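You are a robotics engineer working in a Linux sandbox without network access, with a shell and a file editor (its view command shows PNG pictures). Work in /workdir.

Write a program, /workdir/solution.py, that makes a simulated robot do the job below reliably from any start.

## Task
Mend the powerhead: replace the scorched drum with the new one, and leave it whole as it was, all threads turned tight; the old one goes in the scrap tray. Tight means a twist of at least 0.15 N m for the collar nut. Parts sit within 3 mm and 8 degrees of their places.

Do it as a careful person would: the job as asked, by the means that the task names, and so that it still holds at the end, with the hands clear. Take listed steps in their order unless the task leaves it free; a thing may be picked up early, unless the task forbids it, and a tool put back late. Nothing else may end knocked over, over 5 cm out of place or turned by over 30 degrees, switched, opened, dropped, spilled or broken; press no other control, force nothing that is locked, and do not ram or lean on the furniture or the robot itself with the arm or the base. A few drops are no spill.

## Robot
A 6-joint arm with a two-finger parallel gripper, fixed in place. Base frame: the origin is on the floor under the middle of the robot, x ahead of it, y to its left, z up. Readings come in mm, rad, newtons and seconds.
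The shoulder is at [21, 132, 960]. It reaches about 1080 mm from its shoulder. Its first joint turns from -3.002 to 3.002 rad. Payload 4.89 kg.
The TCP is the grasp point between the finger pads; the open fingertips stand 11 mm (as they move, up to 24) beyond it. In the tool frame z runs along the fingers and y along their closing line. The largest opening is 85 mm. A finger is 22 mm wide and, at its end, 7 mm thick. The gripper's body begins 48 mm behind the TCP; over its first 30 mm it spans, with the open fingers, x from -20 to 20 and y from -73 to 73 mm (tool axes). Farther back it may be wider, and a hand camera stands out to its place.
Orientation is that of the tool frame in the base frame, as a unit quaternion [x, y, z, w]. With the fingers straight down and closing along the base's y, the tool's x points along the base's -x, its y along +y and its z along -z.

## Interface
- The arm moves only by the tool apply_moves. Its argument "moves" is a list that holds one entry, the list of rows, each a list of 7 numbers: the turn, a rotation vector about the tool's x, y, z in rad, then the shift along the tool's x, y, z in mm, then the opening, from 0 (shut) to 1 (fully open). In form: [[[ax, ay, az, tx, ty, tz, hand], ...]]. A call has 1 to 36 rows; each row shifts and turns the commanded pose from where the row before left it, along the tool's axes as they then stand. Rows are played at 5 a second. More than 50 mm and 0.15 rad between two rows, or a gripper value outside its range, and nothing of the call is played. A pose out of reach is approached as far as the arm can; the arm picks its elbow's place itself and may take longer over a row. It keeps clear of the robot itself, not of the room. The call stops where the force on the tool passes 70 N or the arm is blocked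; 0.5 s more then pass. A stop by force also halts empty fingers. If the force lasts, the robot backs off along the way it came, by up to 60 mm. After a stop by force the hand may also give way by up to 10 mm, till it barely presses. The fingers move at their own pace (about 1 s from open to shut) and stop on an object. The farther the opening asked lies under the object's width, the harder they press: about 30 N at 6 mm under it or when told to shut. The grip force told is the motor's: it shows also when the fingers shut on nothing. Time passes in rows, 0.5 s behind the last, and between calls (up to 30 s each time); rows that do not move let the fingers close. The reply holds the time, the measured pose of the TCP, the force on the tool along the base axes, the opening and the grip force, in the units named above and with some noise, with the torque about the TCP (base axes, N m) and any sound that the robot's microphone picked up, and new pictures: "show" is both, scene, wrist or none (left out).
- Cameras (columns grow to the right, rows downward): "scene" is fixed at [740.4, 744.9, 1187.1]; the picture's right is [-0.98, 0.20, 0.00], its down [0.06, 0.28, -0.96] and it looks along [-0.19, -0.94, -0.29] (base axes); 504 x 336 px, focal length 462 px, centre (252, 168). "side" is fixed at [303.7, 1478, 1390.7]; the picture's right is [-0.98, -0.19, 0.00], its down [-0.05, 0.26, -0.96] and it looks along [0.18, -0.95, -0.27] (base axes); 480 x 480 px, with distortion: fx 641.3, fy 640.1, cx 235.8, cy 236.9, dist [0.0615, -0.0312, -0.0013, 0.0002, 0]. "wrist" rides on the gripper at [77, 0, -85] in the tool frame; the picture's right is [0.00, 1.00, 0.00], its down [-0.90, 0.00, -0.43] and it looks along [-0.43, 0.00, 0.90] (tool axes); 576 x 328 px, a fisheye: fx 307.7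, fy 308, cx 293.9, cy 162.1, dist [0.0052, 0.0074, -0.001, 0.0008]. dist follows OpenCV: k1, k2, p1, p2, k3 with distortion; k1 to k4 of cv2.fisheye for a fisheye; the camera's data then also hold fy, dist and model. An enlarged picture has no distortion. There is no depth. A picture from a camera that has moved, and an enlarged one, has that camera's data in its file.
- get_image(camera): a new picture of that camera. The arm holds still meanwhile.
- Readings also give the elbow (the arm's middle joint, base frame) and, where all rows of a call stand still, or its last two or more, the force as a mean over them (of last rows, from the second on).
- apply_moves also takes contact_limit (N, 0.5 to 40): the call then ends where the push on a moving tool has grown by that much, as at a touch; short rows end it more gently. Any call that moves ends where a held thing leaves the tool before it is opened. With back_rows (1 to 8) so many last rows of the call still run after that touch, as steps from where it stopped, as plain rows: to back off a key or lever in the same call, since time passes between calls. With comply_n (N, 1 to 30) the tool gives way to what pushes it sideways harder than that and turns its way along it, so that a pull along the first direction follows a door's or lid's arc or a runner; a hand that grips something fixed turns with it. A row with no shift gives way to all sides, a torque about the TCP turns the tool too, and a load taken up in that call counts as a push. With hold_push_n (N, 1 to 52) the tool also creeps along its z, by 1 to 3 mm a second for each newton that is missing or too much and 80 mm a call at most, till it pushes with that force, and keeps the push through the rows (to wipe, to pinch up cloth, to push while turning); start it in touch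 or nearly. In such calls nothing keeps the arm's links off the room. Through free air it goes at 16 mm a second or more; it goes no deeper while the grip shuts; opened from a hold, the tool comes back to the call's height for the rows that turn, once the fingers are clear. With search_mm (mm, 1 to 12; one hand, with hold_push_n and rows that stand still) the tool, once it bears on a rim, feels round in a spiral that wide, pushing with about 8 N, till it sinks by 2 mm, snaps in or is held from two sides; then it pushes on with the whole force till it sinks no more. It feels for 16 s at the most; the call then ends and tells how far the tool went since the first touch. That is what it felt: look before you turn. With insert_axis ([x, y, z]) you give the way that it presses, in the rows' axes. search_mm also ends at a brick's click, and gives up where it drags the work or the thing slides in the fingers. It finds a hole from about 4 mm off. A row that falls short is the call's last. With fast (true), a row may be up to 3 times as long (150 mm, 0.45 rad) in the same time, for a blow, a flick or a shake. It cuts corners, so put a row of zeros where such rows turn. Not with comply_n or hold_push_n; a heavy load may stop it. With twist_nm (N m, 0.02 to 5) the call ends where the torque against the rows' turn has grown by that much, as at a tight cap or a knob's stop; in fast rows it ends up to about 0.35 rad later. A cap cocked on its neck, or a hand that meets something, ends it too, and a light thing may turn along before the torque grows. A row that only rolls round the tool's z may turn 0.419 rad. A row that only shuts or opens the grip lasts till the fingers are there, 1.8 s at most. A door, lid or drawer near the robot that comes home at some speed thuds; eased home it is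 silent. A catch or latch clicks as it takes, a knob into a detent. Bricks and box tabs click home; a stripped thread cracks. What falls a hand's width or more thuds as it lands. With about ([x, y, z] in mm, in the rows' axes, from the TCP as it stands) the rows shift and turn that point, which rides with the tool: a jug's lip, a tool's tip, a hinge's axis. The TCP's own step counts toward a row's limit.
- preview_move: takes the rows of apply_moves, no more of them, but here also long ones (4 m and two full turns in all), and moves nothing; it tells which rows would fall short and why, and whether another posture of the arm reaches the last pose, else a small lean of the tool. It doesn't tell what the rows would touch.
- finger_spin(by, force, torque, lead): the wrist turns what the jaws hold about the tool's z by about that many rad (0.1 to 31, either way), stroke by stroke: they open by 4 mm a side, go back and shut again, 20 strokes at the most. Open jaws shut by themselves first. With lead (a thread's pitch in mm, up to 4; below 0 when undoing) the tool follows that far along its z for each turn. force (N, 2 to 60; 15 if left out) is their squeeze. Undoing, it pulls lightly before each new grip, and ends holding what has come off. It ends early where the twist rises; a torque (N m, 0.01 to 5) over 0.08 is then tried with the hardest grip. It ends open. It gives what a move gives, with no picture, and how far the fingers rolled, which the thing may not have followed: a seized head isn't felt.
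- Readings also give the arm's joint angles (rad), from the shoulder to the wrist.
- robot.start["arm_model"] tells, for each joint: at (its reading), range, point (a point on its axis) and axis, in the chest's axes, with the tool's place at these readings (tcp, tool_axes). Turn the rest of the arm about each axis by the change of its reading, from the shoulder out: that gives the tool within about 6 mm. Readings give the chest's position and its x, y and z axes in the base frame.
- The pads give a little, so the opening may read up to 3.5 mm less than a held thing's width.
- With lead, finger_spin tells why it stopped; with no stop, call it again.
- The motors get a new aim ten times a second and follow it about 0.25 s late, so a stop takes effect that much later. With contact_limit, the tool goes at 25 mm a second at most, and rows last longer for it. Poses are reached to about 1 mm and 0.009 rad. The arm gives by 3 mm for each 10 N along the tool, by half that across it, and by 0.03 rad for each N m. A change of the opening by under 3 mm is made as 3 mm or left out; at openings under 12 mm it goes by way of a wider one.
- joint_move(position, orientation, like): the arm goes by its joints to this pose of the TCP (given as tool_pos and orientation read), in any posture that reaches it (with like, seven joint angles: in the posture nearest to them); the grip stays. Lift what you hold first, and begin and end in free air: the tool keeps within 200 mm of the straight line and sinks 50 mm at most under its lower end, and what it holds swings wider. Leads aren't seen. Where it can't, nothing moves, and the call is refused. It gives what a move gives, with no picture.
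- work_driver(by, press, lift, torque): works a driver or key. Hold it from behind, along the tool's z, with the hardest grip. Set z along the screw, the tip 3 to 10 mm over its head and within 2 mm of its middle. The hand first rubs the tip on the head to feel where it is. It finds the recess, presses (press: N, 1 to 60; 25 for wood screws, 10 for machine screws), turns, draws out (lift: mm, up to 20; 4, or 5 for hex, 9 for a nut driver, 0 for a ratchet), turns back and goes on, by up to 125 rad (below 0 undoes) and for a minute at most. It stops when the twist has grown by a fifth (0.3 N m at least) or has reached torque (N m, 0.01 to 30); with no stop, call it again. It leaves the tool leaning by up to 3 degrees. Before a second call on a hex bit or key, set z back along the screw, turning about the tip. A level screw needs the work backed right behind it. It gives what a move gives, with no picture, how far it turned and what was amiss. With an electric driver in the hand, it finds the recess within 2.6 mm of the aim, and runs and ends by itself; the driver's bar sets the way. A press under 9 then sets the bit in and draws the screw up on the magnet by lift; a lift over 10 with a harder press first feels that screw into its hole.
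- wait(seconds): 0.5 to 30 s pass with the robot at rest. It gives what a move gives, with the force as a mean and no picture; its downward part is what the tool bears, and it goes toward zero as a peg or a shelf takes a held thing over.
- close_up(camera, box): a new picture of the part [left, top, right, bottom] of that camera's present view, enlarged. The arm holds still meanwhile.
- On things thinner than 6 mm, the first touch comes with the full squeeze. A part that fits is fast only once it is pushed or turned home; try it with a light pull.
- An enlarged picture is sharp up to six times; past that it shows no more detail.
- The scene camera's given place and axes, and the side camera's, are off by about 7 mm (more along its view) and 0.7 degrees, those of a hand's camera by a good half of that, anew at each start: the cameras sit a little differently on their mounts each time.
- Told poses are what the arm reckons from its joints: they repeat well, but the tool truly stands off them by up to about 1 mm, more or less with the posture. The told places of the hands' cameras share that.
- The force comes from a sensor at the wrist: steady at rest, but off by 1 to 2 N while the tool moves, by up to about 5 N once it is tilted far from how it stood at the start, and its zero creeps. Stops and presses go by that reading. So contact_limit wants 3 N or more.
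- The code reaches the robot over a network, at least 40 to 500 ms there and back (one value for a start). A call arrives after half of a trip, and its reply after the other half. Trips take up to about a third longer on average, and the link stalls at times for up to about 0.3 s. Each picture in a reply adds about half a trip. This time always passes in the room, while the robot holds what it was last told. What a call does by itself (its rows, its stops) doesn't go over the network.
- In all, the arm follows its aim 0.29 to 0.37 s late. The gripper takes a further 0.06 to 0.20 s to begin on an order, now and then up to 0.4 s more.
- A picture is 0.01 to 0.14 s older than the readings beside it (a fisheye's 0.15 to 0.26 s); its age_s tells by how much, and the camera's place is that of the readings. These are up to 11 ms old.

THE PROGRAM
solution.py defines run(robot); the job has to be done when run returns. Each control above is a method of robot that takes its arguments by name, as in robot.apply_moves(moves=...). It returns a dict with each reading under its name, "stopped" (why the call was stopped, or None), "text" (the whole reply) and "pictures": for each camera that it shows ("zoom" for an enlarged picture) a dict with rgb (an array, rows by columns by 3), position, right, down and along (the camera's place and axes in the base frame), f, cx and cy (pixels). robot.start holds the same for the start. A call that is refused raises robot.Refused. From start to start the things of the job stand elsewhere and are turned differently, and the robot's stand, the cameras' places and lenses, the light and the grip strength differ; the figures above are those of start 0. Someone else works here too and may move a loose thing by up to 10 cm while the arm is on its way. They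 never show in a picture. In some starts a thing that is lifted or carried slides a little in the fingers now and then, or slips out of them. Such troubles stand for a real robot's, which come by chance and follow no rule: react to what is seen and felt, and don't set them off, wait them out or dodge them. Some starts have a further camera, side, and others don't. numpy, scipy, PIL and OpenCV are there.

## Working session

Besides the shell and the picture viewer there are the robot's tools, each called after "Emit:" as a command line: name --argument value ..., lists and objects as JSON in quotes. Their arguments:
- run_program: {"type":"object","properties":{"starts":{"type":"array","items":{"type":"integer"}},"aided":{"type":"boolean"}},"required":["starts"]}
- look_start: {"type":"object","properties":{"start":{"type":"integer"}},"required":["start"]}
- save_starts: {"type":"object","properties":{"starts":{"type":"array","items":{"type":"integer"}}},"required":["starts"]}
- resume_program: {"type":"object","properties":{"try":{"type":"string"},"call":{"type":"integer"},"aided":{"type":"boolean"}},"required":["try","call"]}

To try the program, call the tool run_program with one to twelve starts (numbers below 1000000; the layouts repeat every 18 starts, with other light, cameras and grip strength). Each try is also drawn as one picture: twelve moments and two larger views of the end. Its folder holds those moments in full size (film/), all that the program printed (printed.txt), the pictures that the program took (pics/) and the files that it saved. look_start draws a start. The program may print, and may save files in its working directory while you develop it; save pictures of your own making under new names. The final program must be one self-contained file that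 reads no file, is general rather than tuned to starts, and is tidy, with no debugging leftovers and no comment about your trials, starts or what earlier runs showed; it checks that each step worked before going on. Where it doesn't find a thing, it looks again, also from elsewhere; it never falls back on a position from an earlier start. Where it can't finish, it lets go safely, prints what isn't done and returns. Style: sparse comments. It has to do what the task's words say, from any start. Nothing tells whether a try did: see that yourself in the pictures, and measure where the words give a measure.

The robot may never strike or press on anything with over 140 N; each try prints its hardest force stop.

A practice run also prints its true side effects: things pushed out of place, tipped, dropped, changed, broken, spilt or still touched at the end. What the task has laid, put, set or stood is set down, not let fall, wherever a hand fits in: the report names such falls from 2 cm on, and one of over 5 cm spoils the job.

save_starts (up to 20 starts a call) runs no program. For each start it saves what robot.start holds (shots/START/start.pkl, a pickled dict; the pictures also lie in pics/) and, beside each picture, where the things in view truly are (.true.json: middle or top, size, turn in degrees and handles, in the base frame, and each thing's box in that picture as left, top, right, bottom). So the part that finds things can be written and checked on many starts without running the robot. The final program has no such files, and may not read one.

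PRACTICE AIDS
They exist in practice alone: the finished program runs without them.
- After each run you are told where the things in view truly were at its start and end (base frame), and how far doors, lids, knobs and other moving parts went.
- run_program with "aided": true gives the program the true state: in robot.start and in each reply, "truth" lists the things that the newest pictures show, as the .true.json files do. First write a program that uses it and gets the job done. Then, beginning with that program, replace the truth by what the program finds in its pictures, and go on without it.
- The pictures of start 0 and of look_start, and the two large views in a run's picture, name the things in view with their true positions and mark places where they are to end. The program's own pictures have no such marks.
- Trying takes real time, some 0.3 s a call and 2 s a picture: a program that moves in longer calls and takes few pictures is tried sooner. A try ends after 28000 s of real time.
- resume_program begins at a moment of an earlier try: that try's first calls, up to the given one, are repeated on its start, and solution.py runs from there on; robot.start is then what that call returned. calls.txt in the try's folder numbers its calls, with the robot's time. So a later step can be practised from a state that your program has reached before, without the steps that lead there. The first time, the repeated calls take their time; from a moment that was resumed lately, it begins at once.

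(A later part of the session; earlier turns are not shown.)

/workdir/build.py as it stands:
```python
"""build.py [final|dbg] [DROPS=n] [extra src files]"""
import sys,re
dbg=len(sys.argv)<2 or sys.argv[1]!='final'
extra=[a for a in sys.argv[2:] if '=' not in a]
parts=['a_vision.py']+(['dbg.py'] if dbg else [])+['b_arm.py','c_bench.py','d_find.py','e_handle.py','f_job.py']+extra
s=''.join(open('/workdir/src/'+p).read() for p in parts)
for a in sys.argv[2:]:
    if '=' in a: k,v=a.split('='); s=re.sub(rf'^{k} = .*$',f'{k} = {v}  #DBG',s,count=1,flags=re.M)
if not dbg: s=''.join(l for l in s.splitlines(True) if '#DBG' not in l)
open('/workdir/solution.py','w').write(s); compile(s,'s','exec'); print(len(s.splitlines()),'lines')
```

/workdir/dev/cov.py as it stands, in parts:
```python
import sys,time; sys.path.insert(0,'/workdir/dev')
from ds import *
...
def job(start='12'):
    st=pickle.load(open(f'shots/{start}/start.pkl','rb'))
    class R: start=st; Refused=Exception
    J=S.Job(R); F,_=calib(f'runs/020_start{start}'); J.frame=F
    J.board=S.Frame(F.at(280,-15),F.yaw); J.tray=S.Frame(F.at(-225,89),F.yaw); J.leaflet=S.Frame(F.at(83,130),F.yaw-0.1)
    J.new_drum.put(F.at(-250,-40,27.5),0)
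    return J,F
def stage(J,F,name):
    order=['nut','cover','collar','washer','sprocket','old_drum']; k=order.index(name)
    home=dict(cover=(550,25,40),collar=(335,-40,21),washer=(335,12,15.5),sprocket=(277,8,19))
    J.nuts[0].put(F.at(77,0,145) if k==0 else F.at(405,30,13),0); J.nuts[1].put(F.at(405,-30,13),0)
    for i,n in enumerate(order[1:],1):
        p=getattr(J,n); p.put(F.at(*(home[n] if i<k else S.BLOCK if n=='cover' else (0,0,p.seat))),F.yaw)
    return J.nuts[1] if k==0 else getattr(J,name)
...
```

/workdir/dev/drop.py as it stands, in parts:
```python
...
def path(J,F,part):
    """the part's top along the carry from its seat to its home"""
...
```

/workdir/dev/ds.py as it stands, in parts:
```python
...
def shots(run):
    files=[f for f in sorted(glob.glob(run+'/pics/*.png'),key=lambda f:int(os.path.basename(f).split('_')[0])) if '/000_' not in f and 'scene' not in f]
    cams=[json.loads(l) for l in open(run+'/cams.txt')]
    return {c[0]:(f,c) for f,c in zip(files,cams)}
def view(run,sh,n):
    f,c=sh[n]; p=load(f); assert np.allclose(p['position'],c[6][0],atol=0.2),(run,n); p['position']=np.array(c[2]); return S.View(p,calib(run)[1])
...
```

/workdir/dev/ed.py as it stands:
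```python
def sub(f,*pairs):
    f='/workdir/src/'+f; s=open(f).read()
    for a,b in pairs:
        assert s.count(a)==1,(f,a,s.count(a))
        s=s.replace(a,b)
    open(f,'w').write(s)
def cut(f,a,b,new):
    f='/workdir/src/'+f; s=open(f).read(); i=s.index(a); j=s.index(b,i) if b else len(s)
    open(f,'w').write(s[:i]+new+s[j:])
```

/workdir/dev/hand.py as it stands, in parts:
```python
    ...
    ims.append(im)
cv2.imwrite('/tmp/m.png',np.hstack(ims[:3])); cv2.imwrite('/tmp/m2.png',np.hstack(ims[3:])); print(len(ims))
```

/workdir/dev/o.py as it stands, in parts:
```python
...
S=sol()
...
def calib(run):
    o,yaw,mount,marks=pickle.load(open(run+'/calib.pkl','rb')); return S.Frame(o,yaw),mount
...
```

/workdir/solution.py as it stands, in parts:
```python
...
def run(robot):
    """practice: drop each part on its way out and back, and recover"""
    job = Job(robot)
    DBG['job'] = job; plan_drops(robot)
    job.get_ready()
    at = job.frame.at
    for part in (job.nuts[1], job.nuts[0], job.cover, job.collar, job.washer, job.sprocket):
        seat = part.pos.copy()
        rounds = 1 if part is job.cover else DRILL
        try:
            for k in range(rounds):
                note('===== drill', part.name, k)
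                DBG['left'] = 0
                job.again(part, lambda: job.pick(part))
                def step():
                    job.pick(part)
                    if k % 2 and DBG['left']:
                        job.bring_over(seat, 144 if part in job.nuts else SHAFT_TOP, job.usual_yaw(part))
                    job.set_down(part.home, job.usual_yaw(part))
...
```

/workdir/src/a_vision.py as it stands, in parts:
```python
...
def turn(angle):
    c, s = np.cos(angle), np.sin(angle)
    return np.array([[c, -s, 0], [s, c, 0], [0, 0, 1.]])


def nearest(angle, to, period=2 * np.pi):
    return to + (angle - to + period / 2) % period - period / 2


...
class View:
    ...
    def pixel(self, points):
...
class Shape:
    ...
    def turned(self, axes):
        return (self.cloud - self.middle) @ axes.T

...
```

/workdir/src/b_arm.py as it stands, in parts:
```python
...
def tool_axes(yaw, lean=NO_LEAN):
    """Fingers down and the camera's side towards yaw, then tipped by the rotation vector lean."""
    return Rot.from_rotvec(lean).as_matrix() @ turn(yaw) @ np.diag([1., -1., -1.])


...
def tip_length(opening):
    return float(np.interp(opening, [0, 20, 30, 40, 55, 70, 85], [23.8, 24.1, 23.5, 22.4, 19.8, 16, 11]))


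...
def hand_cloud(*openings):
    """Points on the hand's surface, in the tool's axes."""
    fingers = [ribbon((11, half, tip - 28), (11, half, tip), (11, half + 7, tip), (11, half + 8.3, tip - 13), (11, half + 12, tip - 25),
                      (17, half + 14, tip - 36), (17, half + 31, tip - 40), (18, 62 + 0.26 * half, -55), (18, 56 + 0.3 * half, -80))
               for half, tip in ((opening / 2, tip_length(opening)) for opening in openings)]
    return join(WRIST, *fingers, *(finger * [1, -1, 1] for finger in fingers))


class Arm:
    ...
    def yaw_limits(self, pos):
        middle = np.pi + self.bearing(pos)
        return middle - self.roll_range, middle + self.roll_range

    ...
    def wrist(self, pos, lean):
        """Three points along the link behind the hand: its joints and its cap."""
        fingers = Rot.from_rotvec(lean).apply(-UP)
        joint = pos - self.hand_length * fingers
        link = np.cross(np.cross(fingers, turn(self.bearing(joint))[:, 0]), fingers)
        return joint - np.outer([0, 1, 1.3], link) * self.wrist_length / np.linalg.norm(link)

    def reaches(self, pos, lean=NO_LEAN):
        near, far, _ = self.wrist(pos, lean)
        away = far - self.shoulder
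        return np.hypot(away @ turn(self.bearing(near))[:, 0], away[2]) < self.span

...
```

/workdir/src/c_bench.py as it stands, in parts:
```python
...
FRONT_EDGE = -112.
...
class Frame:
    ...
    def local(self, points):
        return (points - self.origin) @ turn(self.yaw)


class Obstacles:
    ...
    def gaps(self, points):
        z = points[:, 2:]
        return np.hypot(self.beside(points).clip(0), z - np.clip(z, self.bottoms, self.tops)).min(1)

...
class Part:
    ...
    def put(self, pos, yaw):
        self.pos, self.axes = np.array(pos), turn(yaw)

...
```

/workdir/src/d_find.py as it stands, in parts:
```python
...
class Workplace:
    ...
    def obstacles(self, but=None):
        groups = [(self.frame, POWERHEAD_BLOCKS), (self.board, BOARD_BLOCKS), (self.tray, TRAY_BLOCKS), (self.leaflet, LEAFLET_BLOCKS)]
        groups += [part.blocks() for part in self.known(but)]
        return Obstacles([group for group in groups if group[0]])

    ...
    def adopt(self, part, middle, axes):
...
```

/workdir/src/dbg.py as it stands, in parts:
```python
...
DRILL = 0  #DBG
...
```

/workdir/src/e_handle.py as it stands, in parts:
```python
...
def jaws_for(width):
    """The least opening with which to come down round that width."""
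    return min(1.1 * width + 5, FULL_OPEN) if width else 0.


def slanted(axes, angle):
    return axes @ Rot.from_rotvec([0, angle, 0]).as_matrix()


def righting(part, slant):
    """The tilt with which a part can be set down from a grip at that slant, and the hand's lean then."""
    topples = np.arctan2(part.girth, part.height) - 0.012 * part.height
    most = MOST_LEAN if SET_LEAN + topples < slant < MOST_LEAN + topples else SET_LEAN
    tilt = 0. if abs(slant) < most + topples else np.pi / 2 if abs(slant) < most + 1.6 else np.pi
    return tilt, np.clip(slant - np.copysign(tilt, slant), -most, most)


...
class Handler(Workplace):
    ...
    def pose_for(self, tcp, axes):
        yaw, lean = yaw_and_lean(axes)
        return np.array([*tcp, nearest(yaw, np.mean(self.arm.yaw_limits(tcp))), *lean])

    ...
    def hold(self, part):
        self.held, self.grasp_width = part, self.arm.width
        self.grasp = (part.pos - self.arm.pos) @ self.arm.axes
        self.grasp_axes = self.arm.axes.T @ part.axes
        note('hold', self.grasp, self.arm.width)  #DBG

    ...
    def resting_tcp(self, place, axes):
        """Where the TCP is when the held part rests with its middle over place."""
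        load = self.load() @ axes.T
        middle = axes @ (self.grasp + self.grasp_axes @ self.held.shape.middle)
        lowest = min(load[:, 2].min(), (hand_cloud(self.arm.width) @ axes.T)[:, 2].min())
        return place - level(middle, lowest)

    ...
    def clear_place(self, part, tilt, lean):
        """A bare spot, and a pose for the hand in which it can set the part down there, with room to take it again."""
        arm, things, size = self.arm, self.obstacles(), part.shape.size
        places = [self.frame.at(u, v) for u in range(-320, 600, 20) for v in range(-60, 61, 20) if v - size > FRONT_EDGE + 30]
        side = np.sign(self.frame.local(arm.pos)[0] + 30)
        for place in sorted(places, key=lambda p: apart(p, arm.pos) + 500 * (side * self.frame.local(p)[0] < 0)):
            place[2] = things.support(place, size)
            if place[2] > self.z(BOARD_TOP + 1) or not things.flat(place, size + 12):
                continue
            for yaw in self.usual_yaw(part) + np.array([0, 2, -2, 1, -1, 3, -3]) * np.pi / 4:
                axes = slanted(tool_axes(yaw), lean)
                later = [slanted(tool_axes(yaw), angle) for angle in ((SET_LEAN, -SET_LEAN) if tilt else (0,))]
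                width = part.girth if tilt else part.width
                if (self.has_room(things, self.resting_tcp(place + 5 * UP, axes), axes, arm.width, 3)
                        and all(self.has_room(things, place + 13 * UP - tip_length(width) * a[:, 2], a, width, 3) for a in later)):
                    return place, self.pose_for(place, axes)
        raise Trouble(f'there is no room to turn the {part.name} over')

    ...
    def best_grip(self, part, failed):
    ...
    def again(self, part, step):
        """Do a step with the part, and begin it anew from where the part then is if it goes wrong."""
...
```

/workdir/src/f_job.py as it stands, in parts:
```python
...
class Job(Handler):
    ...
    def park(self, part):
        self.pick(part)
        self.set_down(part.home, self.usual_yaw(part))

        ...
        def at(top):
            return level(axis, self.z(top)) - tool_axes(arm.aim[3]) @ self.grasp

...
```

```bash
cd /workdir && cat > /tmp/t.py <<'EOF'
import sys; sys.path.insert(0,'/workdir/dev')
from cov import *
from collections import Counter
for start in ('12','13','6'):
    J,F=job(start); J.frame.yaw=S.nearest(F.yaw,np.pi*1.25); part=stage(J,F,'old_drum'); J.new_drum.put(F.at(-170,-60,27.5),0); th=J.obstacles(part); p=F.at(-260,0)
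    ax=S.Rot.from_rotvec([np.pi,0,0]).as_matrix(); mid=p-[0,0,part.shape.turned(ax)[:,2].min()]
    J.adopt(part,mid,ax); g=J.best_grip(part,[]); tl,lean=S.righting(part,g.slant)
    J.arm.pos,J.arm.axes,J.arm.width=g.tcp,g.axes,g.width; J.hold(part); print(np.degrees([g.slant,tl,lean]),g.width,J.grasp)
    th=J.obstacles()
    for u,v in ((-300,-20),(-280,-20),(-320,-40)):
        place=F.at(u,v)
        for yaw in J.front+np.array([0,2,-2,1,-1,3,-3])*np.pi/4:
            out=[]
            A=S.slanted(S.tool_axes(yaw),lean); 
            for tcp,a in [(J.resting_tcp(place+5*S.UP,A),A)]+[(place+13*S.UP-S.tip_length(68)*a[:,2],a) for a in (S.slanted(S.tool_axes(yaw),x) for x in (S.SET_LEAN,-S.SET_LEAN))]:
                pose=J.pose_for(tcp,a); lo,hi=J.arm.yaw_limits(tcp); sp=np.linalg.norm(pose[4:])
                out.append((int(lo+sp<pose[3]<hi-sp),round(th.gaps(tcp+S.hand_cloud(68.,S.jaws_for(68.))@a.T).min()),int(J.arm.reaches(tcp-45*a[:,2],pose[4:])),round(th.gaps(J.arm.wrist(tcp,pose[4:])).min())))
            print(u,v,round(np.degrees(yaw)),out)
        break
    try: print(F.local(J.clear_place(part,tl,lean)[0]))
    except S.Trouble as e: print(e)
EOF
python3 /tmp/t.py
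```

```text
[135.  90.  45.] 67.41825057341912 [13.3  0.  19.9]
-300 -20 135 [(1, 24, 0, 188), (1, 5, 0, 169), (1, 5, 1, 150)]
-300 -20 225 [(1, 14, 0, 215), (1, 5, 0, 196), (1, 0, 1, 112)]
-300 -20 45 [(0, 6, 1, 128), (0, 0, 1, 112), (0, 5, 0, 196)]
-300 -20 180 [(1, 11, 0, 215), (1, 0, 0, 196), (1, 5, 1, 123)]
-300 -20 90 [(1, 24, 1, 129), (1, 5, 1, 118), (1, 5, 1, 196)]
-300 -20 270 [(1, 24, 1, 215), (1, 5, 1, 196), (1, 5, 1, 118)]
-300 -20 0 [(0, 21, 1, 140), (0, 5, 1, 123), (0, 0, 0, 196)]
[-280.  -40.    0.]
[135.  90.  45.] 67.41825057341912 [13.3 -0.  19.9]
-300 -20 135 [(1, 24, 0, 188), (1, 5, 0, 169), (1, 5, 1, 143)]
-300 -20 225 [(1, 14, 0, 215), (1, 5, 0, 196), (1, 0, 1, 112)]
-300 -20 45 [(1, 6, 1, 128), (1, 0, 1, 112), (1, 5, 0, 196)]
-300 -20 180 [(1, 11, 0, 215), (1, 0, 0, 196), (1, 5, 1, 140)]
-300 -20 90 [(1, 24, 0, 129), (1, 5, 0, 118), (1, 5, 1, 186)]
-300 -20 270 [(1, 24, 1, 205), (1, 5, 1, 186), (1, 5, 0, 118)]
-300 -20 0 [(0, 21, 1, 157), (0, 5, 1, 140), (0, 0, 0, 196)]
[-280.  -40.    0.]
[135.  90.  45.] 67.41825057341912 [13.3 -0.  19.9]
-300 -20 135 [(1, 24, 0, 188), (1, 5, 0, 169), (1, 5, 1, 147)]
-300 -20 225 [(1, 14, 0, 215), (1, 5, 0, 196), (1, 0, 1, 112)]
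-300 -20 45 [(1, 6, 1, 128), (1, 0, 1, 112), (0, 5, 0, 196)]
-300 -20 180 [(1, 11, 0, 215), (1, 0, 0, 196), (1, 5, 1, 128)]
-300 -20 90 [(1, 24, 1, 129), (1, 5, 1, 118), (1, 5, 1, 193)]
-300 -20 270 [(1, 24, 1, 211), (1, 5, 1, 193), (1, 5, 1, 118)]
-300 -20 0 [(0, 21, 1, 145), (0, 5, 1, 128), (0, 0, 0, 196)]
[-280.  -40.    0.]
```

```bash
cd /workdir && cat > /tmp/t.py <<'EOF'
import sys; sys.path.insert(0,'/workdir/dev')
from ds import *
rows=[]
for run in ('runs/026_start1','runs/026_start3','runs/026_start13'):
    sh=shots(run); F,_=calib(run); W=[k for k in sh if sh[k][1][7]][2:10]
    W=[k for k in sh if sh[k][1][7] and k>3][:8]
    uu,vv=np.meshgrid(np.arange(-600,900,1.),np.arange(330,-150,-1.)); P=F.origin+np.stack([uu,vv,0*uu],-1)@S.turn(F.yaw).T
    im=np.zeros((*uu.shape,3),np.uint8)
    for k,(lo,hi) in zip(W[:6],((-600,-195),(-195,-45),(-45,105),(105,255),(255,405),(405,900))):
        v=view(run,sh,k); q=(v.pixel(P)-.5).astype(np.float32); t=cv2.remap(v.pic['rgb'][...,::-1].copy(),q[...,0],q[...,1],cv2.INTER_LINEAR); m=(uu>=lo)&(uu<hi); im[m]=t[m]
    im=(255*(im/255.)**.7).astype(np.uint8)
    for u in range(-500,900,100): cv2.putText(im,'|'+str(u),(u+598,470),0,.4,(0,255,255))
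    for v in range(-100,330,100): cv2.putText(im,'-'+str(v),(0,334-v),0,.4,(0,255,255))
    rows.append(im)
cv2.imwrite('/tmp/m.png',np.vstack(rows))
EOF
python3 /tmp/t.py
```

```text
(no output)
```

View /tmp/m.png

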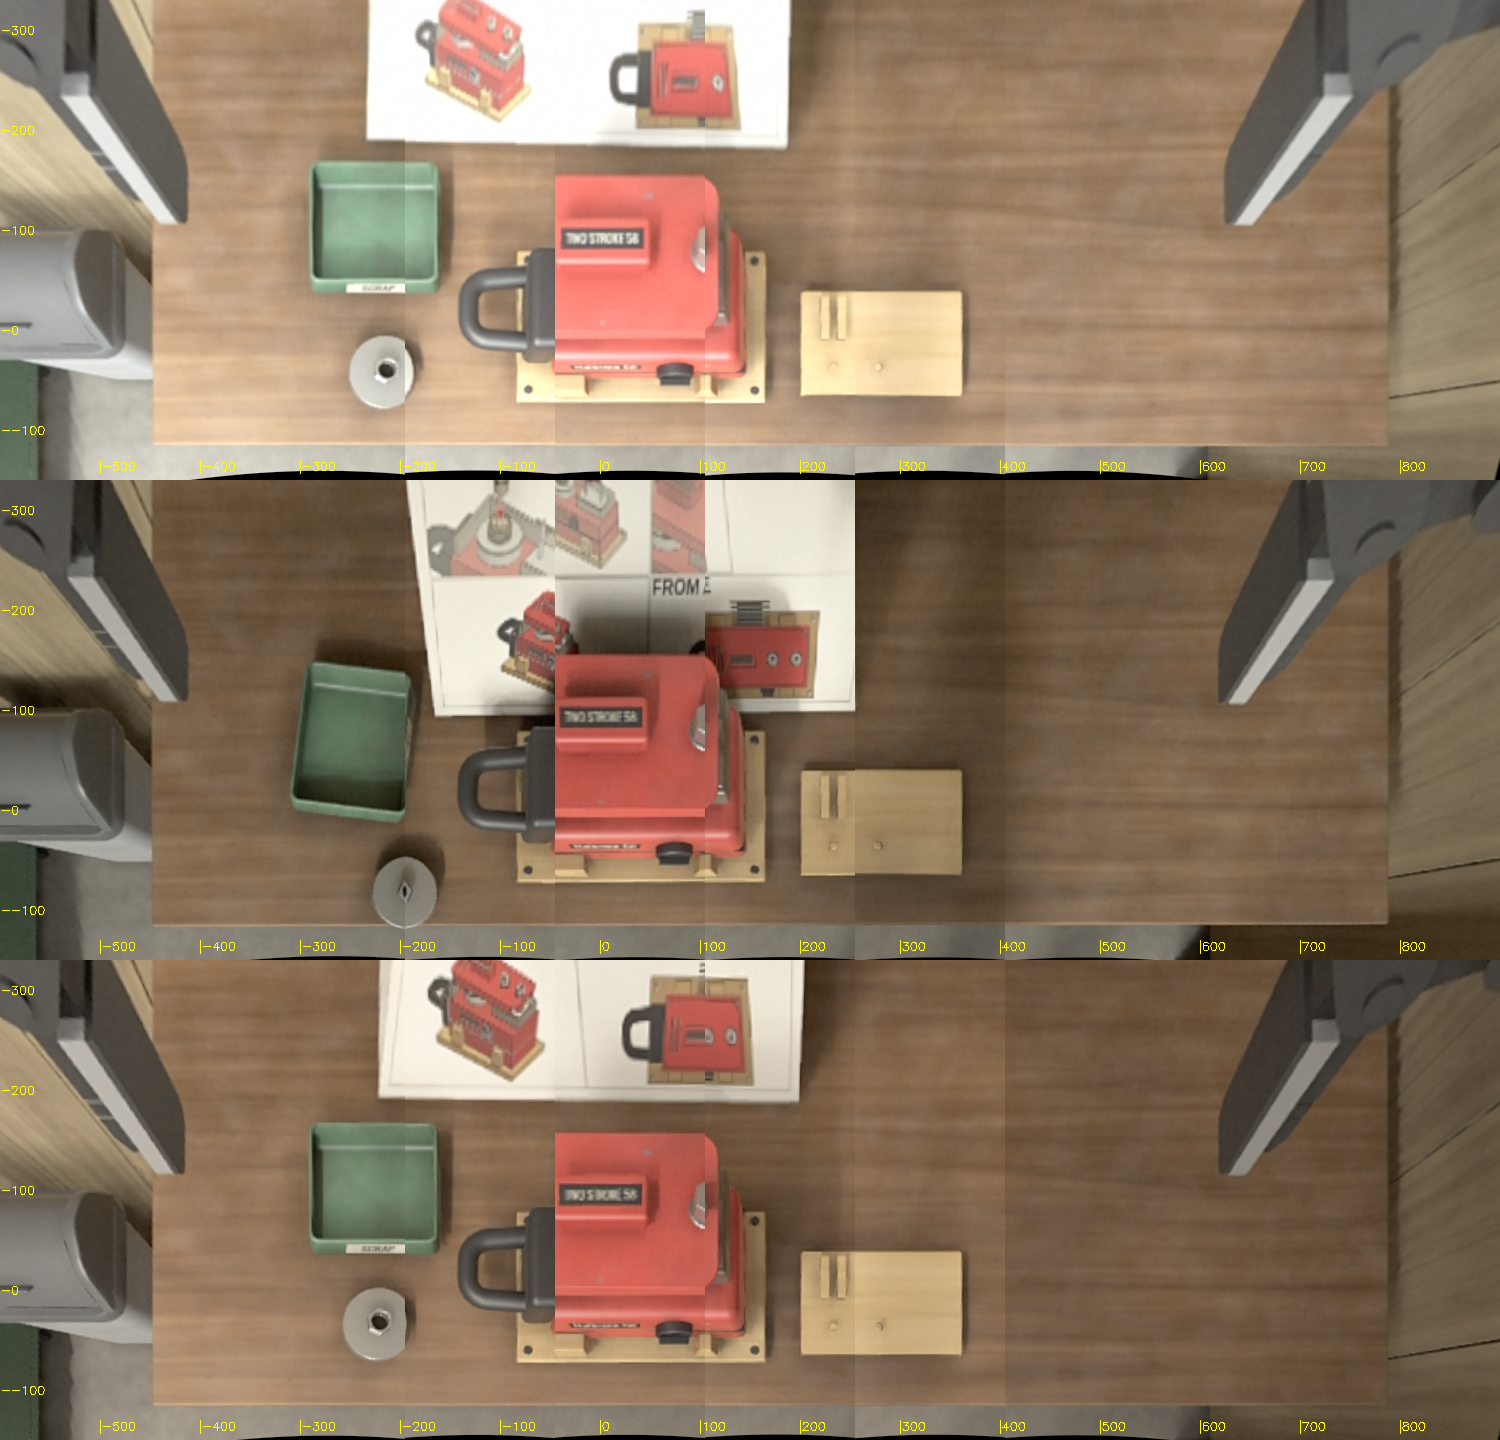

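```bash
cd /workdir && python3 - <<'EOF'
import sys; sys.path.insert(0,'dev')
from ed import *
sub('e_handle.py',("places = [self.frame.at(u, v) for u in range(-320, 600, 20) for v in range(-60, 61, 20) if v - size > FRONT_EDGE + 30]",
"places = [self.frame.at(u, v) for u in range(-360, 680, 20) for v in range(-60, 241, 20) if v - size > FRONT_EDGE + 30]"))
sub('z_drill.txt',("        rounds = 1 if part is job.cover else DRILL\n        try:\n","        rounds = DRILL[[job.nuts[1], job.nuts[0], job.cover, job.collar, job.washer, job.sprocket].index(part)]\n        try:\n            if not rounds: job.again(part, lambda: job.park(part))\n"))
EOF
python3 build.py dbg z_drill.txt "DRILL=(0,0,0,0,9,0)"
```

```text
1798 lines
```

Emit:
run_program --starts '[14,15]' --aided true

```text
start 14: the program ran to its end; ended at 1312 s after 574 calls; force stops 0; side effects: none; picture: runs/027_start14/film.png
truly, at the start (base frame, mm): new drum middle [823.0, -89.0, 734.0], turned -39.0 degrees; clutch cover middle [622.0, -347.0, 846.0], turned -135.0 degrees; collar nut middle [600.0, -369.0, 859.0], turned -135.0 degrees; collar nut middle [566.0, -403.0, 859.0], turned -135.0 degrees; scorched drum middle [654.0, -315.0, 821.0], turned -135.0 degrees; scrap tray top [877.0, -219.0, 724.0], turned -135.0 degrees; clutch parts board middle [445.0, -502.0, 729.0], turned -135.0 degrees
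truly, at the end (base frame, mm): new drum middle [823.0, -89.0, 734.0], turned -39.0 degrees; rim sprocket middle [464.0, -516.0, 734.0], turned -135.0 degrees; cup washer middle [393.0, -625.0, 723.0], turned -150.0 degrees; clutch cover middle [281.0, -725.0, 740.0], turned -135.0 degrees; retaining collar middle [426.0, -562.0, 735.0], turned -135.0 degrees; collar nut middle [389.0, -524.0, 736.0], turned 165.0 degrees; collar nut middle [348.0, -581.0, 726.0], turned 165.0 degrees; scorched drum middle [654.0, -315.0, 821.0], turned -135.0 degrees; scrap tray top [877.0, -219.0, 724.0], turned -135.0 degrees; clutch parts board middle [445.0, -502.0, 729.0], turned -135.0 degrees; clutch leaflet middle [765.0, -571.0, 853.0], turned -132.0 degrees

start 15: the program ran to its end; ended at 1110 s after 552 calls; force stops 0; side effects: none; picture: runs/027_start15/film.png
truly, at the start (base frame, mm): new drum middle [828.0, -92.0, 734.0], turned 173.0 degrees; rim sprocket middle [654.0, -315.0, 829.0], turned -135.0 degrees; clutch cover middle [622.0, -347.0, 846.0], turned -135.0 degrees; collar nut middle [600.0, -369.0, 859.0], turned -135.0 degrees; collar nut middle [566.0, -403.0, 859.0], turned -135.0 degrees; scorched drum middle [654.0, -315.0, 821.0], turned -135.0 degrees; scrap tray top [877.0, -219.0, 724.0], turned -135.0 degrees; clutch parts board middle [445.0, -502.0, 729.0], turned -135.0 degrees; clutch leaflet middle [736.0, -533.0, 853.0], turned -128.0 degrees
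truly, at the end (base frame, mm): new drum middle [828.0, -92.0, 734.0], turned 173.0 degrees; rim sprocket middle [461.0, -515.0, 734.0], turned -135.0 degrees; cup washer middle [392.0, -627.0, 723.0], turned 0.0 degrees; clutch cover middle [280.0, -726.0, 740.0], turned -135.0 degrees; retaining collar middle [424.0, -560.0, 735.0], turned -135.0 degrees; collar nut middle [386.0, -522.0, 736.0], turned 164.0 degrees; collar nut middle [349.0, -583.0, 726.0], turned 165.0 degrees; scorched drum middle [654.0, -315.0, 821.0], turned -135.0 degrees; scrap tray top [877.0, -219.0, 724.0], turned -135.0 degrees; clutch parts board middle [445.0, -502.0, 729.0], turned -135.0 degrees; clutch leaflet middle [736.0, -533.0, 853.0], turned -128.0 degrees
```

```bash
cd /workdir; python3 dev/dr.py 027 14 15 | cut -c1-620
```

```text
##### 14
L124 drill cup washer 0  RETRY(ed out of the fingers [214.9 17.7 134.3] ) insp#34(234,14,21 t177/180 e1 s0.94) R135 U0/61 insp#37(294,-1,13 t7/0 e1 s1.26) RECOVERED 
L183 drill cup washer 1  RETRY(ed out of the fingers [95.6 8.7 181.2] ) .insp#49(185,18,3 t3/0 e1 s1.35) R-45 U0/-45 RECOVERED 
L238 drill cup washer 2  RETRY(ed out of the fingers [226.7 19.7 104.2] ) insp#56(208,49,6 t17/17 e1 s1.08) R-14 U0/-14 RECOVERED 
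L289 drill cup washer 3  RETRY(ed out of the fingers [71.5 6.5 181.7] ) .insp#67(193,40,8 t25/25 e1 s1.19) R-30 U0/-30 RECOVERED 
L341 drill cup washer 4  RETRY(ed out of the fingers [262.2 22.6 58.6] ) .insp#78(186,18,2 t176/180 e1 s0.95) R135 U0/61 insp#81(215,76,3 t3/0 e1 s1.39) RECOVERED 
L400 drill cup washer 5  RETRY(ed out of the fingers [95.2 7.8 181.4] ) .insp#92(200,46,8 t157/158 e0 s0.97) R120 U0/45 insp#95(214,79,3 t3/0 e1 s1.30) RECOVERED 
L464 drill cup washer 6  RETRY(ed out of the fingers [310.2 27.2 58. ] ) .insp#106(227,21,21 t3/0 e0 s1.23) RECOVERED 
L510 drill cup washer 7  RETRY(ed out of the fingers [94.2 7.8 179.7] ) .insp#117(202,30,10 t151/151 e1 s0.86) R135 U0/61 insp#120(232,80,3 t3/0 e0 s1.31) RECOVERED 
L569 drill cup washer 8  RETRY(ed out of the fingers [332.9 28.7 58.7] ) .insp#131(253,23,17 t19/20 e1 s1.30) R0 U0/0 RECOVERED 
##### 15
L116 drill cup washer 0  RETRY(ed out of the fingers [215.1 17.5 133.3] ) insp#34(191,12,9 t154/155 e1 s0.86) insp#37(192,12,8 t159/155 e2 s0.90) R-120 U0/-45 insp#40(216,80,3 t3/0 e1 s1.39) RECOVERED 
L174 drill cup washer 1  RETRY(ed out of the fingers [225.9 19.3 104. ] ) .insp#51(298,26,13 t2/0 e1 s1.25) RECOVERED 
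L213 drill cup washer 2  RETRY(ed out of the fingers [191.5 16.4 160.6] ) .insp#62(102,7,108 t13/0 e1 s0.98) R-14 U0/-14 RECOVERED 
L277 drill cup washer 3  RETRY(ed out of the fingers [143.7 11.1 180.6] ) .insp#73(192,13,8 t26/27 e2 s1.28) R-30 U0/-30 RECOVERED 
L332 drill cup washer 4  RETRY(ed out of the fingers [203.4 17.2 147.6] ) .insp#84(186,72,3 t3/0 e1 s1.30) RECOVERED 
L380 drill cup washer 5  RETRY(ed out of the fingers [166.5 13.9 181.1] ) insp#91(194,16,9 t157/152 e2 s0.71) insp#94(194,16,9 t156/152 e2 s0.87) R135 U0/61 insp#97(232,82,3 t2/0 e1 s1.24) RECOVERED 
L437 drill cup washer 6  RETRY(ed out of the fingers [238.8 20.3 73.7] ) .insp#108(193,19,8 t27/27 e2 s1.26) R-30 U0/-30 RECOVERED 
L497 drill cup washer 7  RETRY(ed out of the fingers [95.5 7.6 181.9] ) .insp#119(183,16,3 t3/0 e1 s1.33) R45 U0/45 RECOVERED 
L552 drill cup washer 8  RETRY(ed out of the fingers [286.6 25.1 57.9] ) .insp#130(221,19,21 t2/0 e1 s1.20) RECOVERED 
```

```bash
cd /workdir && python3 build.py dbg z_drill.txt "DRILL=(2,2,3,4,0,3)"
```

```text
1798 lines
```

Emit:
run_program --starts '[4,7,16,17]' --aided true

```text
start 4: the program ran to its end; ended at 1743 s after 818 calls; force stops 0; side effects: none; picture: runs/028_start4/film.png
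truly, at the start (base frame, mm): new drum middle [890.0, -171.0, 734.0], turned -103.0 degrees; clutch cover middle [692.0, -418.0, 846.0], turned -135.0 degrees; collar nut middle [670.0, -440.0, 859.0], turned -135.0 degrees; collar nut middle [636.0, -474.0, 859.0], turned -135.0 degrees; scorched drum middle [725.0, -385.0, 821.0], turned -135.0 degrees; scrap tray top [948.0, -290.0, 724.0], turned -135.0 degrees
truly, at the end (base frame, mm): new drum middle [890.0, -171.0, 734.0], turned -103.0 degrees; rim sprocket middle [534.0, -586.0, 734.0], turned 45.0 degrees; cup washer middle [462.0, -696.0, 723.0], turned -135.0 degrees; clutch cover middle [350.0, -795.0, 740.0], turned -135.0 degrees; retaining collar middle [497.0, -631.0, 735.0], turned 22.0 degrees; collar nut middle [459.0, -594.0, 736.0], turned 106.0 degrees; collar nut middle [421.0, -654.0, 726.0], turned 164.0 degrees; scorched drum middle [725.0, -385.0, 821.0], turned -142.0 degrees; scrap tray top [948.0, -290.0, 724.0], turned -135.0 degrees; clutch parts board middle [515.0, -572.0, 729.0], turned -134.0 degrees; clutch leaflet middle [804.0, -625.0, 853.0], turned -139.0 degrees

start 7: the program ran to its end; ended at 1763 s after 820 calls; force stops 0; side effects: none; picture: runs/028_start7/film.png
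truly, at the start (base frame, mm): new drum middle [720.0, -212.0, 734.0], turned 108.0 degrees; clutch cover middle [586.0, -453.0, 846.0], turned -135.0 degrees; collar nut middle [564.0, -475.0, 859.0], turned -135.0 degrees; collar nut middle [531.0, -509.0, 859.0], turned -135.0 degrees; scorched drum middle [619.0, -420.0, 821.0], turned -135.0 degrees; scrap tray top [842.0, -325.0, 724.0], turned -135.0 degrees
truly, at the end (base frame, mm): new drum middle [720.0, -212.0, 734.0], turned 108.0 degrees; rim sprocket middle [427.0, -621.0, 734.0], turned -135.0 degrees; cup washer middle [358.0, -732.0, 723.0], turned -135.0 degrees; clutch cover middle [243.0, -830.0, 740.0], turned -135.0 degrees; retaining collar middle [390.0, -666.0, 735.0], turned -149.0 degrees; collar nut middle [352.0, -629.0, 736.0], turned -75.0 degrees; collar nut middle [315.0, -688.0, 726.0], turned 165.0 degrees; scorched drum middle [619.0, -420.0, 821.0], turned -135.0 degrees; scrap tray top [842.0, -325.0, 724.0], turned -135.0 degrees; clutch parts board middle [409.0, -606.0, 729.0], turned -134.0 degrees; clutch leaflet middle [725.0, -677.0, 853.0], turned -140.0 degrees

start 16: the program ran to its end; ended at 1726 s after 875 calls; force stops 0; side effects: none; picture: runs/028_start16/film.png
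truly, at the start (base frame, mm): new drum middle [810.0, -126.0, 734.0], turned -148.0 degrees; clutch cover middle [622.0, -418.0, 846.0], turned -135.0 degrees; collar nut middle [600.0, -440.0, 859.0], turned -135.0 degrees; collar nut middle [566.0, -474.0, 859.0], turned -135.0 degrees; scorched drum middle [654.0, -385.0, 821.0], turned -135.0 degrees; scrap tray top [877.0, -290.0, 724.0], turned -135.0 degrees
truly, at the end (base frame, mm): new drum middle [810.0, -126.0, 734.0], turned -148.0 degrees; rim sprocket middle [463.0, -587.0, 734.0], turned 165.0 degrees; cup washer middle [390.0, -697.0, 723.0], turned -135.0 degrees; clutch cover middle [279.0, -795.0, 740.0], turned -135.0 degrees; retaining collar middle [424.0, -631.0, 735.0], turned -76.0 degrees; collar nut middle [387.0, -594.0, 736.0], turned -75.0 degrees; collar nut middle [349.0, -655.0, 726.0], turned 165.0 degrees; scorched drum middle [654.0, -385.0, 821.0], turned -135.0 degrees; scrap tray top [877.0, -290.0, 724.0], turned -135.0 degrees; clutch parts board middle [446.0, -572.0, 729.0], turned -135.0 degrees; clutch leaflet middle [742.0, -615.0, 853.0], turned -152.0 degrees

start 17: the program ran to its end; ended at 1573 s after 793 calls; force stops 0; side effects: none; picture: runs/028_start17/film.png
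truly, at the start (base frame, mm): new drum middle [613.0, -212.0, 734.0], turned 175.0 degrees; clutch cover middle [480.0, -418.0, 846.0], turned -135.0 degrees; collar nut middle [458.0, -440.0, 859.0], turned -135.0 degrees; collar nut middle [424.0, -474.0, 859.0], turned -135.0 degrees; scorched drum middle [513.0, -385.0, 821.0], turned -135.0 degrees; scrap tray top [736.0, -290.0, 724.0], turned -135.0 degrees; clutch parts board middle [304.0, -573.0, 729.0], turned -135.0 degrees; clutch leaflet middle [585.0, -622.0, 853.0], turned -140.0 degrees
truly, at the end (base frame, mm): new drum middle [613.0, -212.0, 734.0], turned 175.0 degrees; rim sprocket middle [323.0, -588.0, 734.0], turned -74.0 degrees; cup washer middle [252.0, -697.0, 723.0], turned -135.0 degrees; clutch cover middle [136.0, -795.0, 740.0], turned 45.0 degrees; retaining collar middle [284.0, -631.0, 735.0], turned 1.0 degrees; collar nut middle [226.0, -626.0, 731.0], turned 118.0 degrees; collar nut middle [209.0, -654.0, 726.0], turned 45.0 degrees; scorched drum middle [513.0, -385.0, 821.0], turned -135.0 degrees; scrap tray top [736.0, -290.0, 724.0], turned -135.0 degrees; clutch parts board middle [302.0, -572.0, 729.0], turned -134.0 degrees; clutch leaflet middle [585.0, -622.0, 853.0], turned -140.0 degrees
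```

```bash
cd /workdir; python3 dev/dr.py 028 4 7 16 17 | sed 's/RETRY(ed out of the fingers//; s/drill //' | cut -c1-520
```

```text
##### 4
L30 collar nut 0   [264.9 -13.2 60.2] ) insp#19(223,-9,24 t2/0 e1 s0.79) insp#22(223,-9,24 t1/0 e1 s1.26) RECOVERED 
L82 collar nut 1   [241.3 -10.6 94.6] ) .insp#33(314,-18,16 t2/0 e1 s1.12) RECOVERED 
L124 collar nut 0   [287.9 -34. 57.5] ) .insp#44(238,-26,16 t1/0 e1 s1.14) R14 U0/14 RECOVERED 
L193 collar nut 1   [205.9 -20.3 147.9] ) .insp#55(250,-27,16 t1/0 e1 s1.27) R-14 U0/-14 FAIL(fingers 0.0) insp#58(253,-27,16 t1/0 e1 s1.22) RECOVERED 
L257 clutch cover 0   [392.3 17.5 84. ] ) insp#65(319,12,32 t4/3 e1 s0.80) insp#68(319,12,32 t4/3 e1 s0.95) R0 U0/0 RECOVERED 
L313 clutch cover 1   [259.4 11.6 122.8] ) insp#75(358,19,23 t4/3 e2 s0.74) insp#78(358,18,24 t4/3 e1 s0.96) R0 U0/0 RECOVERED 
L377 clutch cover 2   [270. 12.1 90.4] ) insp#85(262,8,28 t5/5 e1 s0.86) insp#88(261,8,27 t6/5 e1 s0.96) R0 U0/0 RECOVERED 
L444 retaining collar 0   [167.2 5.6 186.1] ) .insp#106(44,1,93 t91/90 e1 s0.76) NOGRIP NUDGE insp#109(44,-12,90 t2/180 e1 s1.04) NOGRIP NUDGE insp#112(52,-35,93 t91/90 e1 s0.84) R-90 U0/-45 insp#115(214,61,5 t1/0 e1 s1.35) RECOVERED 
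L526 retaining collar 1   [71.8 3. 185.1] ) ......insp#142(394,96,8 t89/90 e1 s0.67) R-90 U0/-45 insp#145(401,89,5 t1/0 e0 s1.27) RECOVERED 
L608 retaining collar 2   [262.9 8.7 59.4] ) insp#152(260,23,18 t90/90 e1 s0.61) R60 U0/45 RECOVERED 
L661 retaining collar 3   [191.8 6.5 144.2] ) .insp#164(254,9,15 t1/180 e1 s1.08) R14 U0/14 RECOVERED 
L739 rim sprocket 0   [161.5 4.2 180.1] ) ..insp#181(80,1,111 t1/0 e1 s0.95) RECOVERED 
L783 rim sprocket 1   [162. 3.9 181.7] ) insp#188(186,7,10 t18/19 e1 s1.01) R-30 U0/-30 RECOVERED 
L836 rim sprocket 2   [229.7 5.1 100.7] ) insp#195(191,4,11 t22/22 e1 s0.87) insp#198(191,4,11 t22/22 e1 s1.12) R-30 U0/-30 RECOVERED 
##### 7
L30 collar nut 0   [358.1 -22.1 50.5] ) .insp#23(265,-14,16 t3/0 e1 s0.97) insp#27(265,-14,15 t2/0 e1 s1.03) insp#31(265,-14,15 t2/0 e1 s1.13) RECOVERED 
L105 collar nut 1   [253.4 -11.4 75.4] ) .insp#42(343,-19,16 t1/0 e1 s1.07) RECOVERED 
L146 collar nut 0   [252.7 -27.8 78.3] ) insp#49(243,-28,20 t103/103 e2 s0.63) insp#53(405,-24,6 t1/0 e1 s1.15) R-90 U0/-45 insp#56(280,-9,16 t2/0 e1 s1.03) RECOVERED 
L215 collar nut 1   [193.1 -17.7 168.2] ) .insp#67(404,-24,6 t3/0 e1 s0.97) insp#70(237,-25,16 t1/0 e1 s0.96) R14 U0/14 RECOVERED 
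L274 clutch cover 0   [245.5 10.5 155.2] ) insp#77(192,-6,85 t42/41 e1 s0.89) insp#80(193,-6,84 t42/41 e3 s0.77) R0 U0/0 RECOVERED 
L331 clutch cover 1   [259.2 11.4 121.5] ) insp#87(356,15,24 t1/5 e3 s0.74) insp#90(356,15,25 t2/5 e2 s0.90) R0 U0/0 RECOVERED 
L392 clutch cover 2   [257.1 11.7 122.3] ) insp#97(194,-8,83 t40/41 e1 s0.81) insp#100(193,-9,82 t40/41 e2 s0.73) R0 U0/0 RECOVERED 
L457 retaining collar 0   [286.4 10.2 58.7] ) insp#114(265,7,14 t1/0 e1 s1.07) RECOVERED 
L492 retaining collar 1   [179.3 7. 163.2] ) ....insp#134(231,10,23 t31/32 e2 s0.63) R-14 U0/-14 RECOVERED 
L563 retaining collar 2   [179.2 6.9 163.8] ) .insp#146(107,5,110 t1/0 e1 s0.74) RECOVERED 
L605 retaining collar 3   [167. 6.2 185.1] ) insp#153(172,-14,7 t89/90 e2 s0.60) insp#156(173,-14,9 t91/90 e2 s0.59) R-90 U0/-45 insp#160(210,64,4 t2/180 e1 s0.98) RECOVERED 
L682 rim sprocket 0   [231.3 6.8 101. ] ) insp#169(192,6,11 t25/25 e1 s0.72) insp#172(192,5,11 t25/25 e2 s0.97) R-30 U0/-30 RECOVERED 
L739 rim sprocket 1   [68.9 1.9 180.4] ) ....insp#192(178,4,11 t27/153 e1 s0.90) R15 U0/15 RECOVERED 
L807 rim sprocket 2   [241.8 6.6 77.5] ) .insp#203(178,4,11 t27/27 e1 s0.84) R15 U0/15 insp#207(199,81,4 t1/0 e1 s1.36) RECOVERED 
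##### 16
L30 collar nut 0   [358.6 -23.5 51.8] ) ....insp#32(263,-14,16 t2/0 e1 s1.09) RECOVERED 
L102 collar nut 1   [254.2 -10.9 73. ] ) .insp#43(331,-18,16 t2/0 e0 s1.16) RECOVERED 
L142 collar nut 0   [76.7 0.3 177. ] ) insp#50(77,-0,146 t1/0 e1 s1.15) RETRY(ed out of the fingers [288.6 -34.2 55.5] ) ....insp#68(406,-24,6 t1/0 e1 s1.25) insp#71(246,-24,16 t1/0 e1 s1.13) R14 U0/14 RECOVERED 
L247 collar nut 1   [124.8 -8.2 184.2] ) .insp#82(406,-25,7 t2/0 e1 s1.22) insp#85(204,-18,17 t1/0 e1 s1.14) RECOVERED 
L294 clutch cover 0   [344.3 14.3 86.5] ) insp#92(284,10,28 t6/5 e1 s0.72) insp#95(284,10,28 t6/5 e1 s0.94) R0 U0/0 RECOVERED 
L349 clutch cover 1   [247.3 11.1 155.3] ) insp#102(337,14,30 t3/4 e1 s0.71) insp#105(337,14,30 t4/4 e1 s0.88) R0 U0/0 RETRY(ed out of the fingers [421.8 119.1 101.3] ) insp#110(441,117,21 t3/0 e2 s1.07) RECOVERED 
L418 clutch cover 2   [538. 25.4 70.2] ) insp#117(556,27,20 t4/0 e1 s1.04) RETRY(ed out of the fingers [416.9 19.4 85.6] ) insp#122(338,14,31 t4/4 e1 s0.76) insp#125(338,14,30 t4/4 e1 s0.89) R0 U0/0 RETRY(ed out of the fingers [422.7 120.7 105.1] ) insp#130(440,118,21 t3/0 e2 s1.06) RETRY(ed out of the fingers [422.3 119.6 299.9] ) insp#135(441,118,21 t3/0 e2 s1.06) RECOVERED 
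L528 retaining collar 0   [192. 5.7 142. ] ) .insp#153(155,99,7 t91/90 e1 s0.76) NOGRIP NUDGE insp#156(148,100,8 t91/90 e1 s0.71) NOGRIP NUDGE insp#159(161,98,8 t89/90 e1 s0.61) R-90 U0/-45 insp#162(279,9,15 t1/180 e1 s1.09) RECOVERED 
L615 retaining collar 1   [218. 7.6 119.5] ) insp#169(258,9,15 t1/180 e1 s0.82) insp#172(258,9,15 t1/180 e1 s1.13) RECOVERED 
L656 retaining collar 2   [168.9 5.5 185. ] ) .insp#183(262,61,6 t1/0 e1 s1.12) R0 U0/0 RECOVERED 
L711 retaining collar 3   [168.6 5.4 184.1] ) insp#190(184,-0,8 t90/90 e0 s0.59) NOGRIP NUDGE insp#194(181,17,5 t1/180 e1 s1.12) R0 U0/0 RECOVERED 
L788 rim sprocket 0   [184.5 4.4 179.1] ) .insp#208(100,19,110 t0/180 e1 s1.16) RECOVERED 
L831 rim sprocket 1   [161.8 4.3 181. ] ) insp#215(184,5,10 t17/162 e1 s0.83) insp#218(184,5,10 t17/162 e1 s0.96) R-30 U0/-30 RECOVERED 
L884 rim sprocket 2   [219.6 5.9 120. ] ) insp#225(192,5,11 t24/24 e1 s0.86) insp#228(192,5,11 t24/24 e1 s0.91) R-30 U0/-30 RECOVERED 
##### 17
L30 collar nut 0   [242.3 -11.4 91.5] ) insp#19(205,-8,16 t1/0 e1 s0.99) R0 U0/0 RECOVERED 
L91 collar nut 1   [193.9 -6.4 168.1] ) .insp#30(247,-12,21 t34/35 e1 s1.00) R0 FAIL(missed 0.0) .insp#37(316,-12,16 t3/0 e1 s1.02) RECOVERED 
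L150 collar nut 0   [265. -30.3 59.5] ) insp#44(227,-22,20 t103/101 e1 s0.56) insp#47(227,-22,20 t102/101 e2 s0.73) R-75 U0/-45 insp#50(280,-4,16 t2/0 e1 s1.18) RECOVERED 
L222 collar nut 1   [218.2 -22.3 127.9] ) insp#57(242,-26,16 t2/0 e1 s1.19) R14 U0/14 RECOVERED 
L273 clutch cover 0   [234.3 11. 184.8] ) .insp#67(170,-7,90 t53/53 e2 s0.66) R0 U0/0 RECOVERED 
L329 clutch cover 1   [250.3 12.4 216.5] ) insp#74(286,22,28 t5/8 e1 s0.66) insp#77(285,23,28 t5/8 e1 s0.81) R0 U0/0 RECOVERED 
L384 clutch cover 2   [300. 13.9 134.8] ) insp#84(256,4,36 t4/4 e1 s0.89) insp#87(256,4,36 t5/4 e1 s0.88) R0 U0/0 RECOVERED 
L449 retaining collar 0   [192. 5.5 142.9] ) .insp#105(166,93,5 t1/0 e1 s1.34) RECOVERED 
L488 retaining collar 1   [95.2 2.7 185.7] ) .......insp#135(181,89,5 t1/0 e1 s1.21) RECOVERED 
L559 retaining collar 2   [180.3 7.4 163.9] ) .insp#146(113,5,111 t1/0 e1 s0.90) R0 U0/0 RECOVERED 
L617 retaining collar 3   [144.6 5.4 185.2] ) .insp#158(177,-2,8 t91/90 e1 s0.70) R0 U0/0 insp#161(197,59,8 t90/90 e1 s0.66) R-75 U0/-45 insp#164(203,59,5 t1/0 e1 s1.31) RECOVERED 
L712 rim sprocket 0   [243.2 6.3 78.1] ) .insp#177(187,6,10 t19/19 e1 s1.09) R-30 U0/-30 RECOVERED 
L769 rim sprocket 1   [115.5 3.4 180.9] ) .insp#188(190,2,11 t21/159 e1 s0.99) R-30 U0/-30 RECOVERED 
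L826 rim sprocket 2   [184.8 5.3 178.6] ) .insp#199(106,30,110 t2/177 e0 s1.19) RECOVERED 
```

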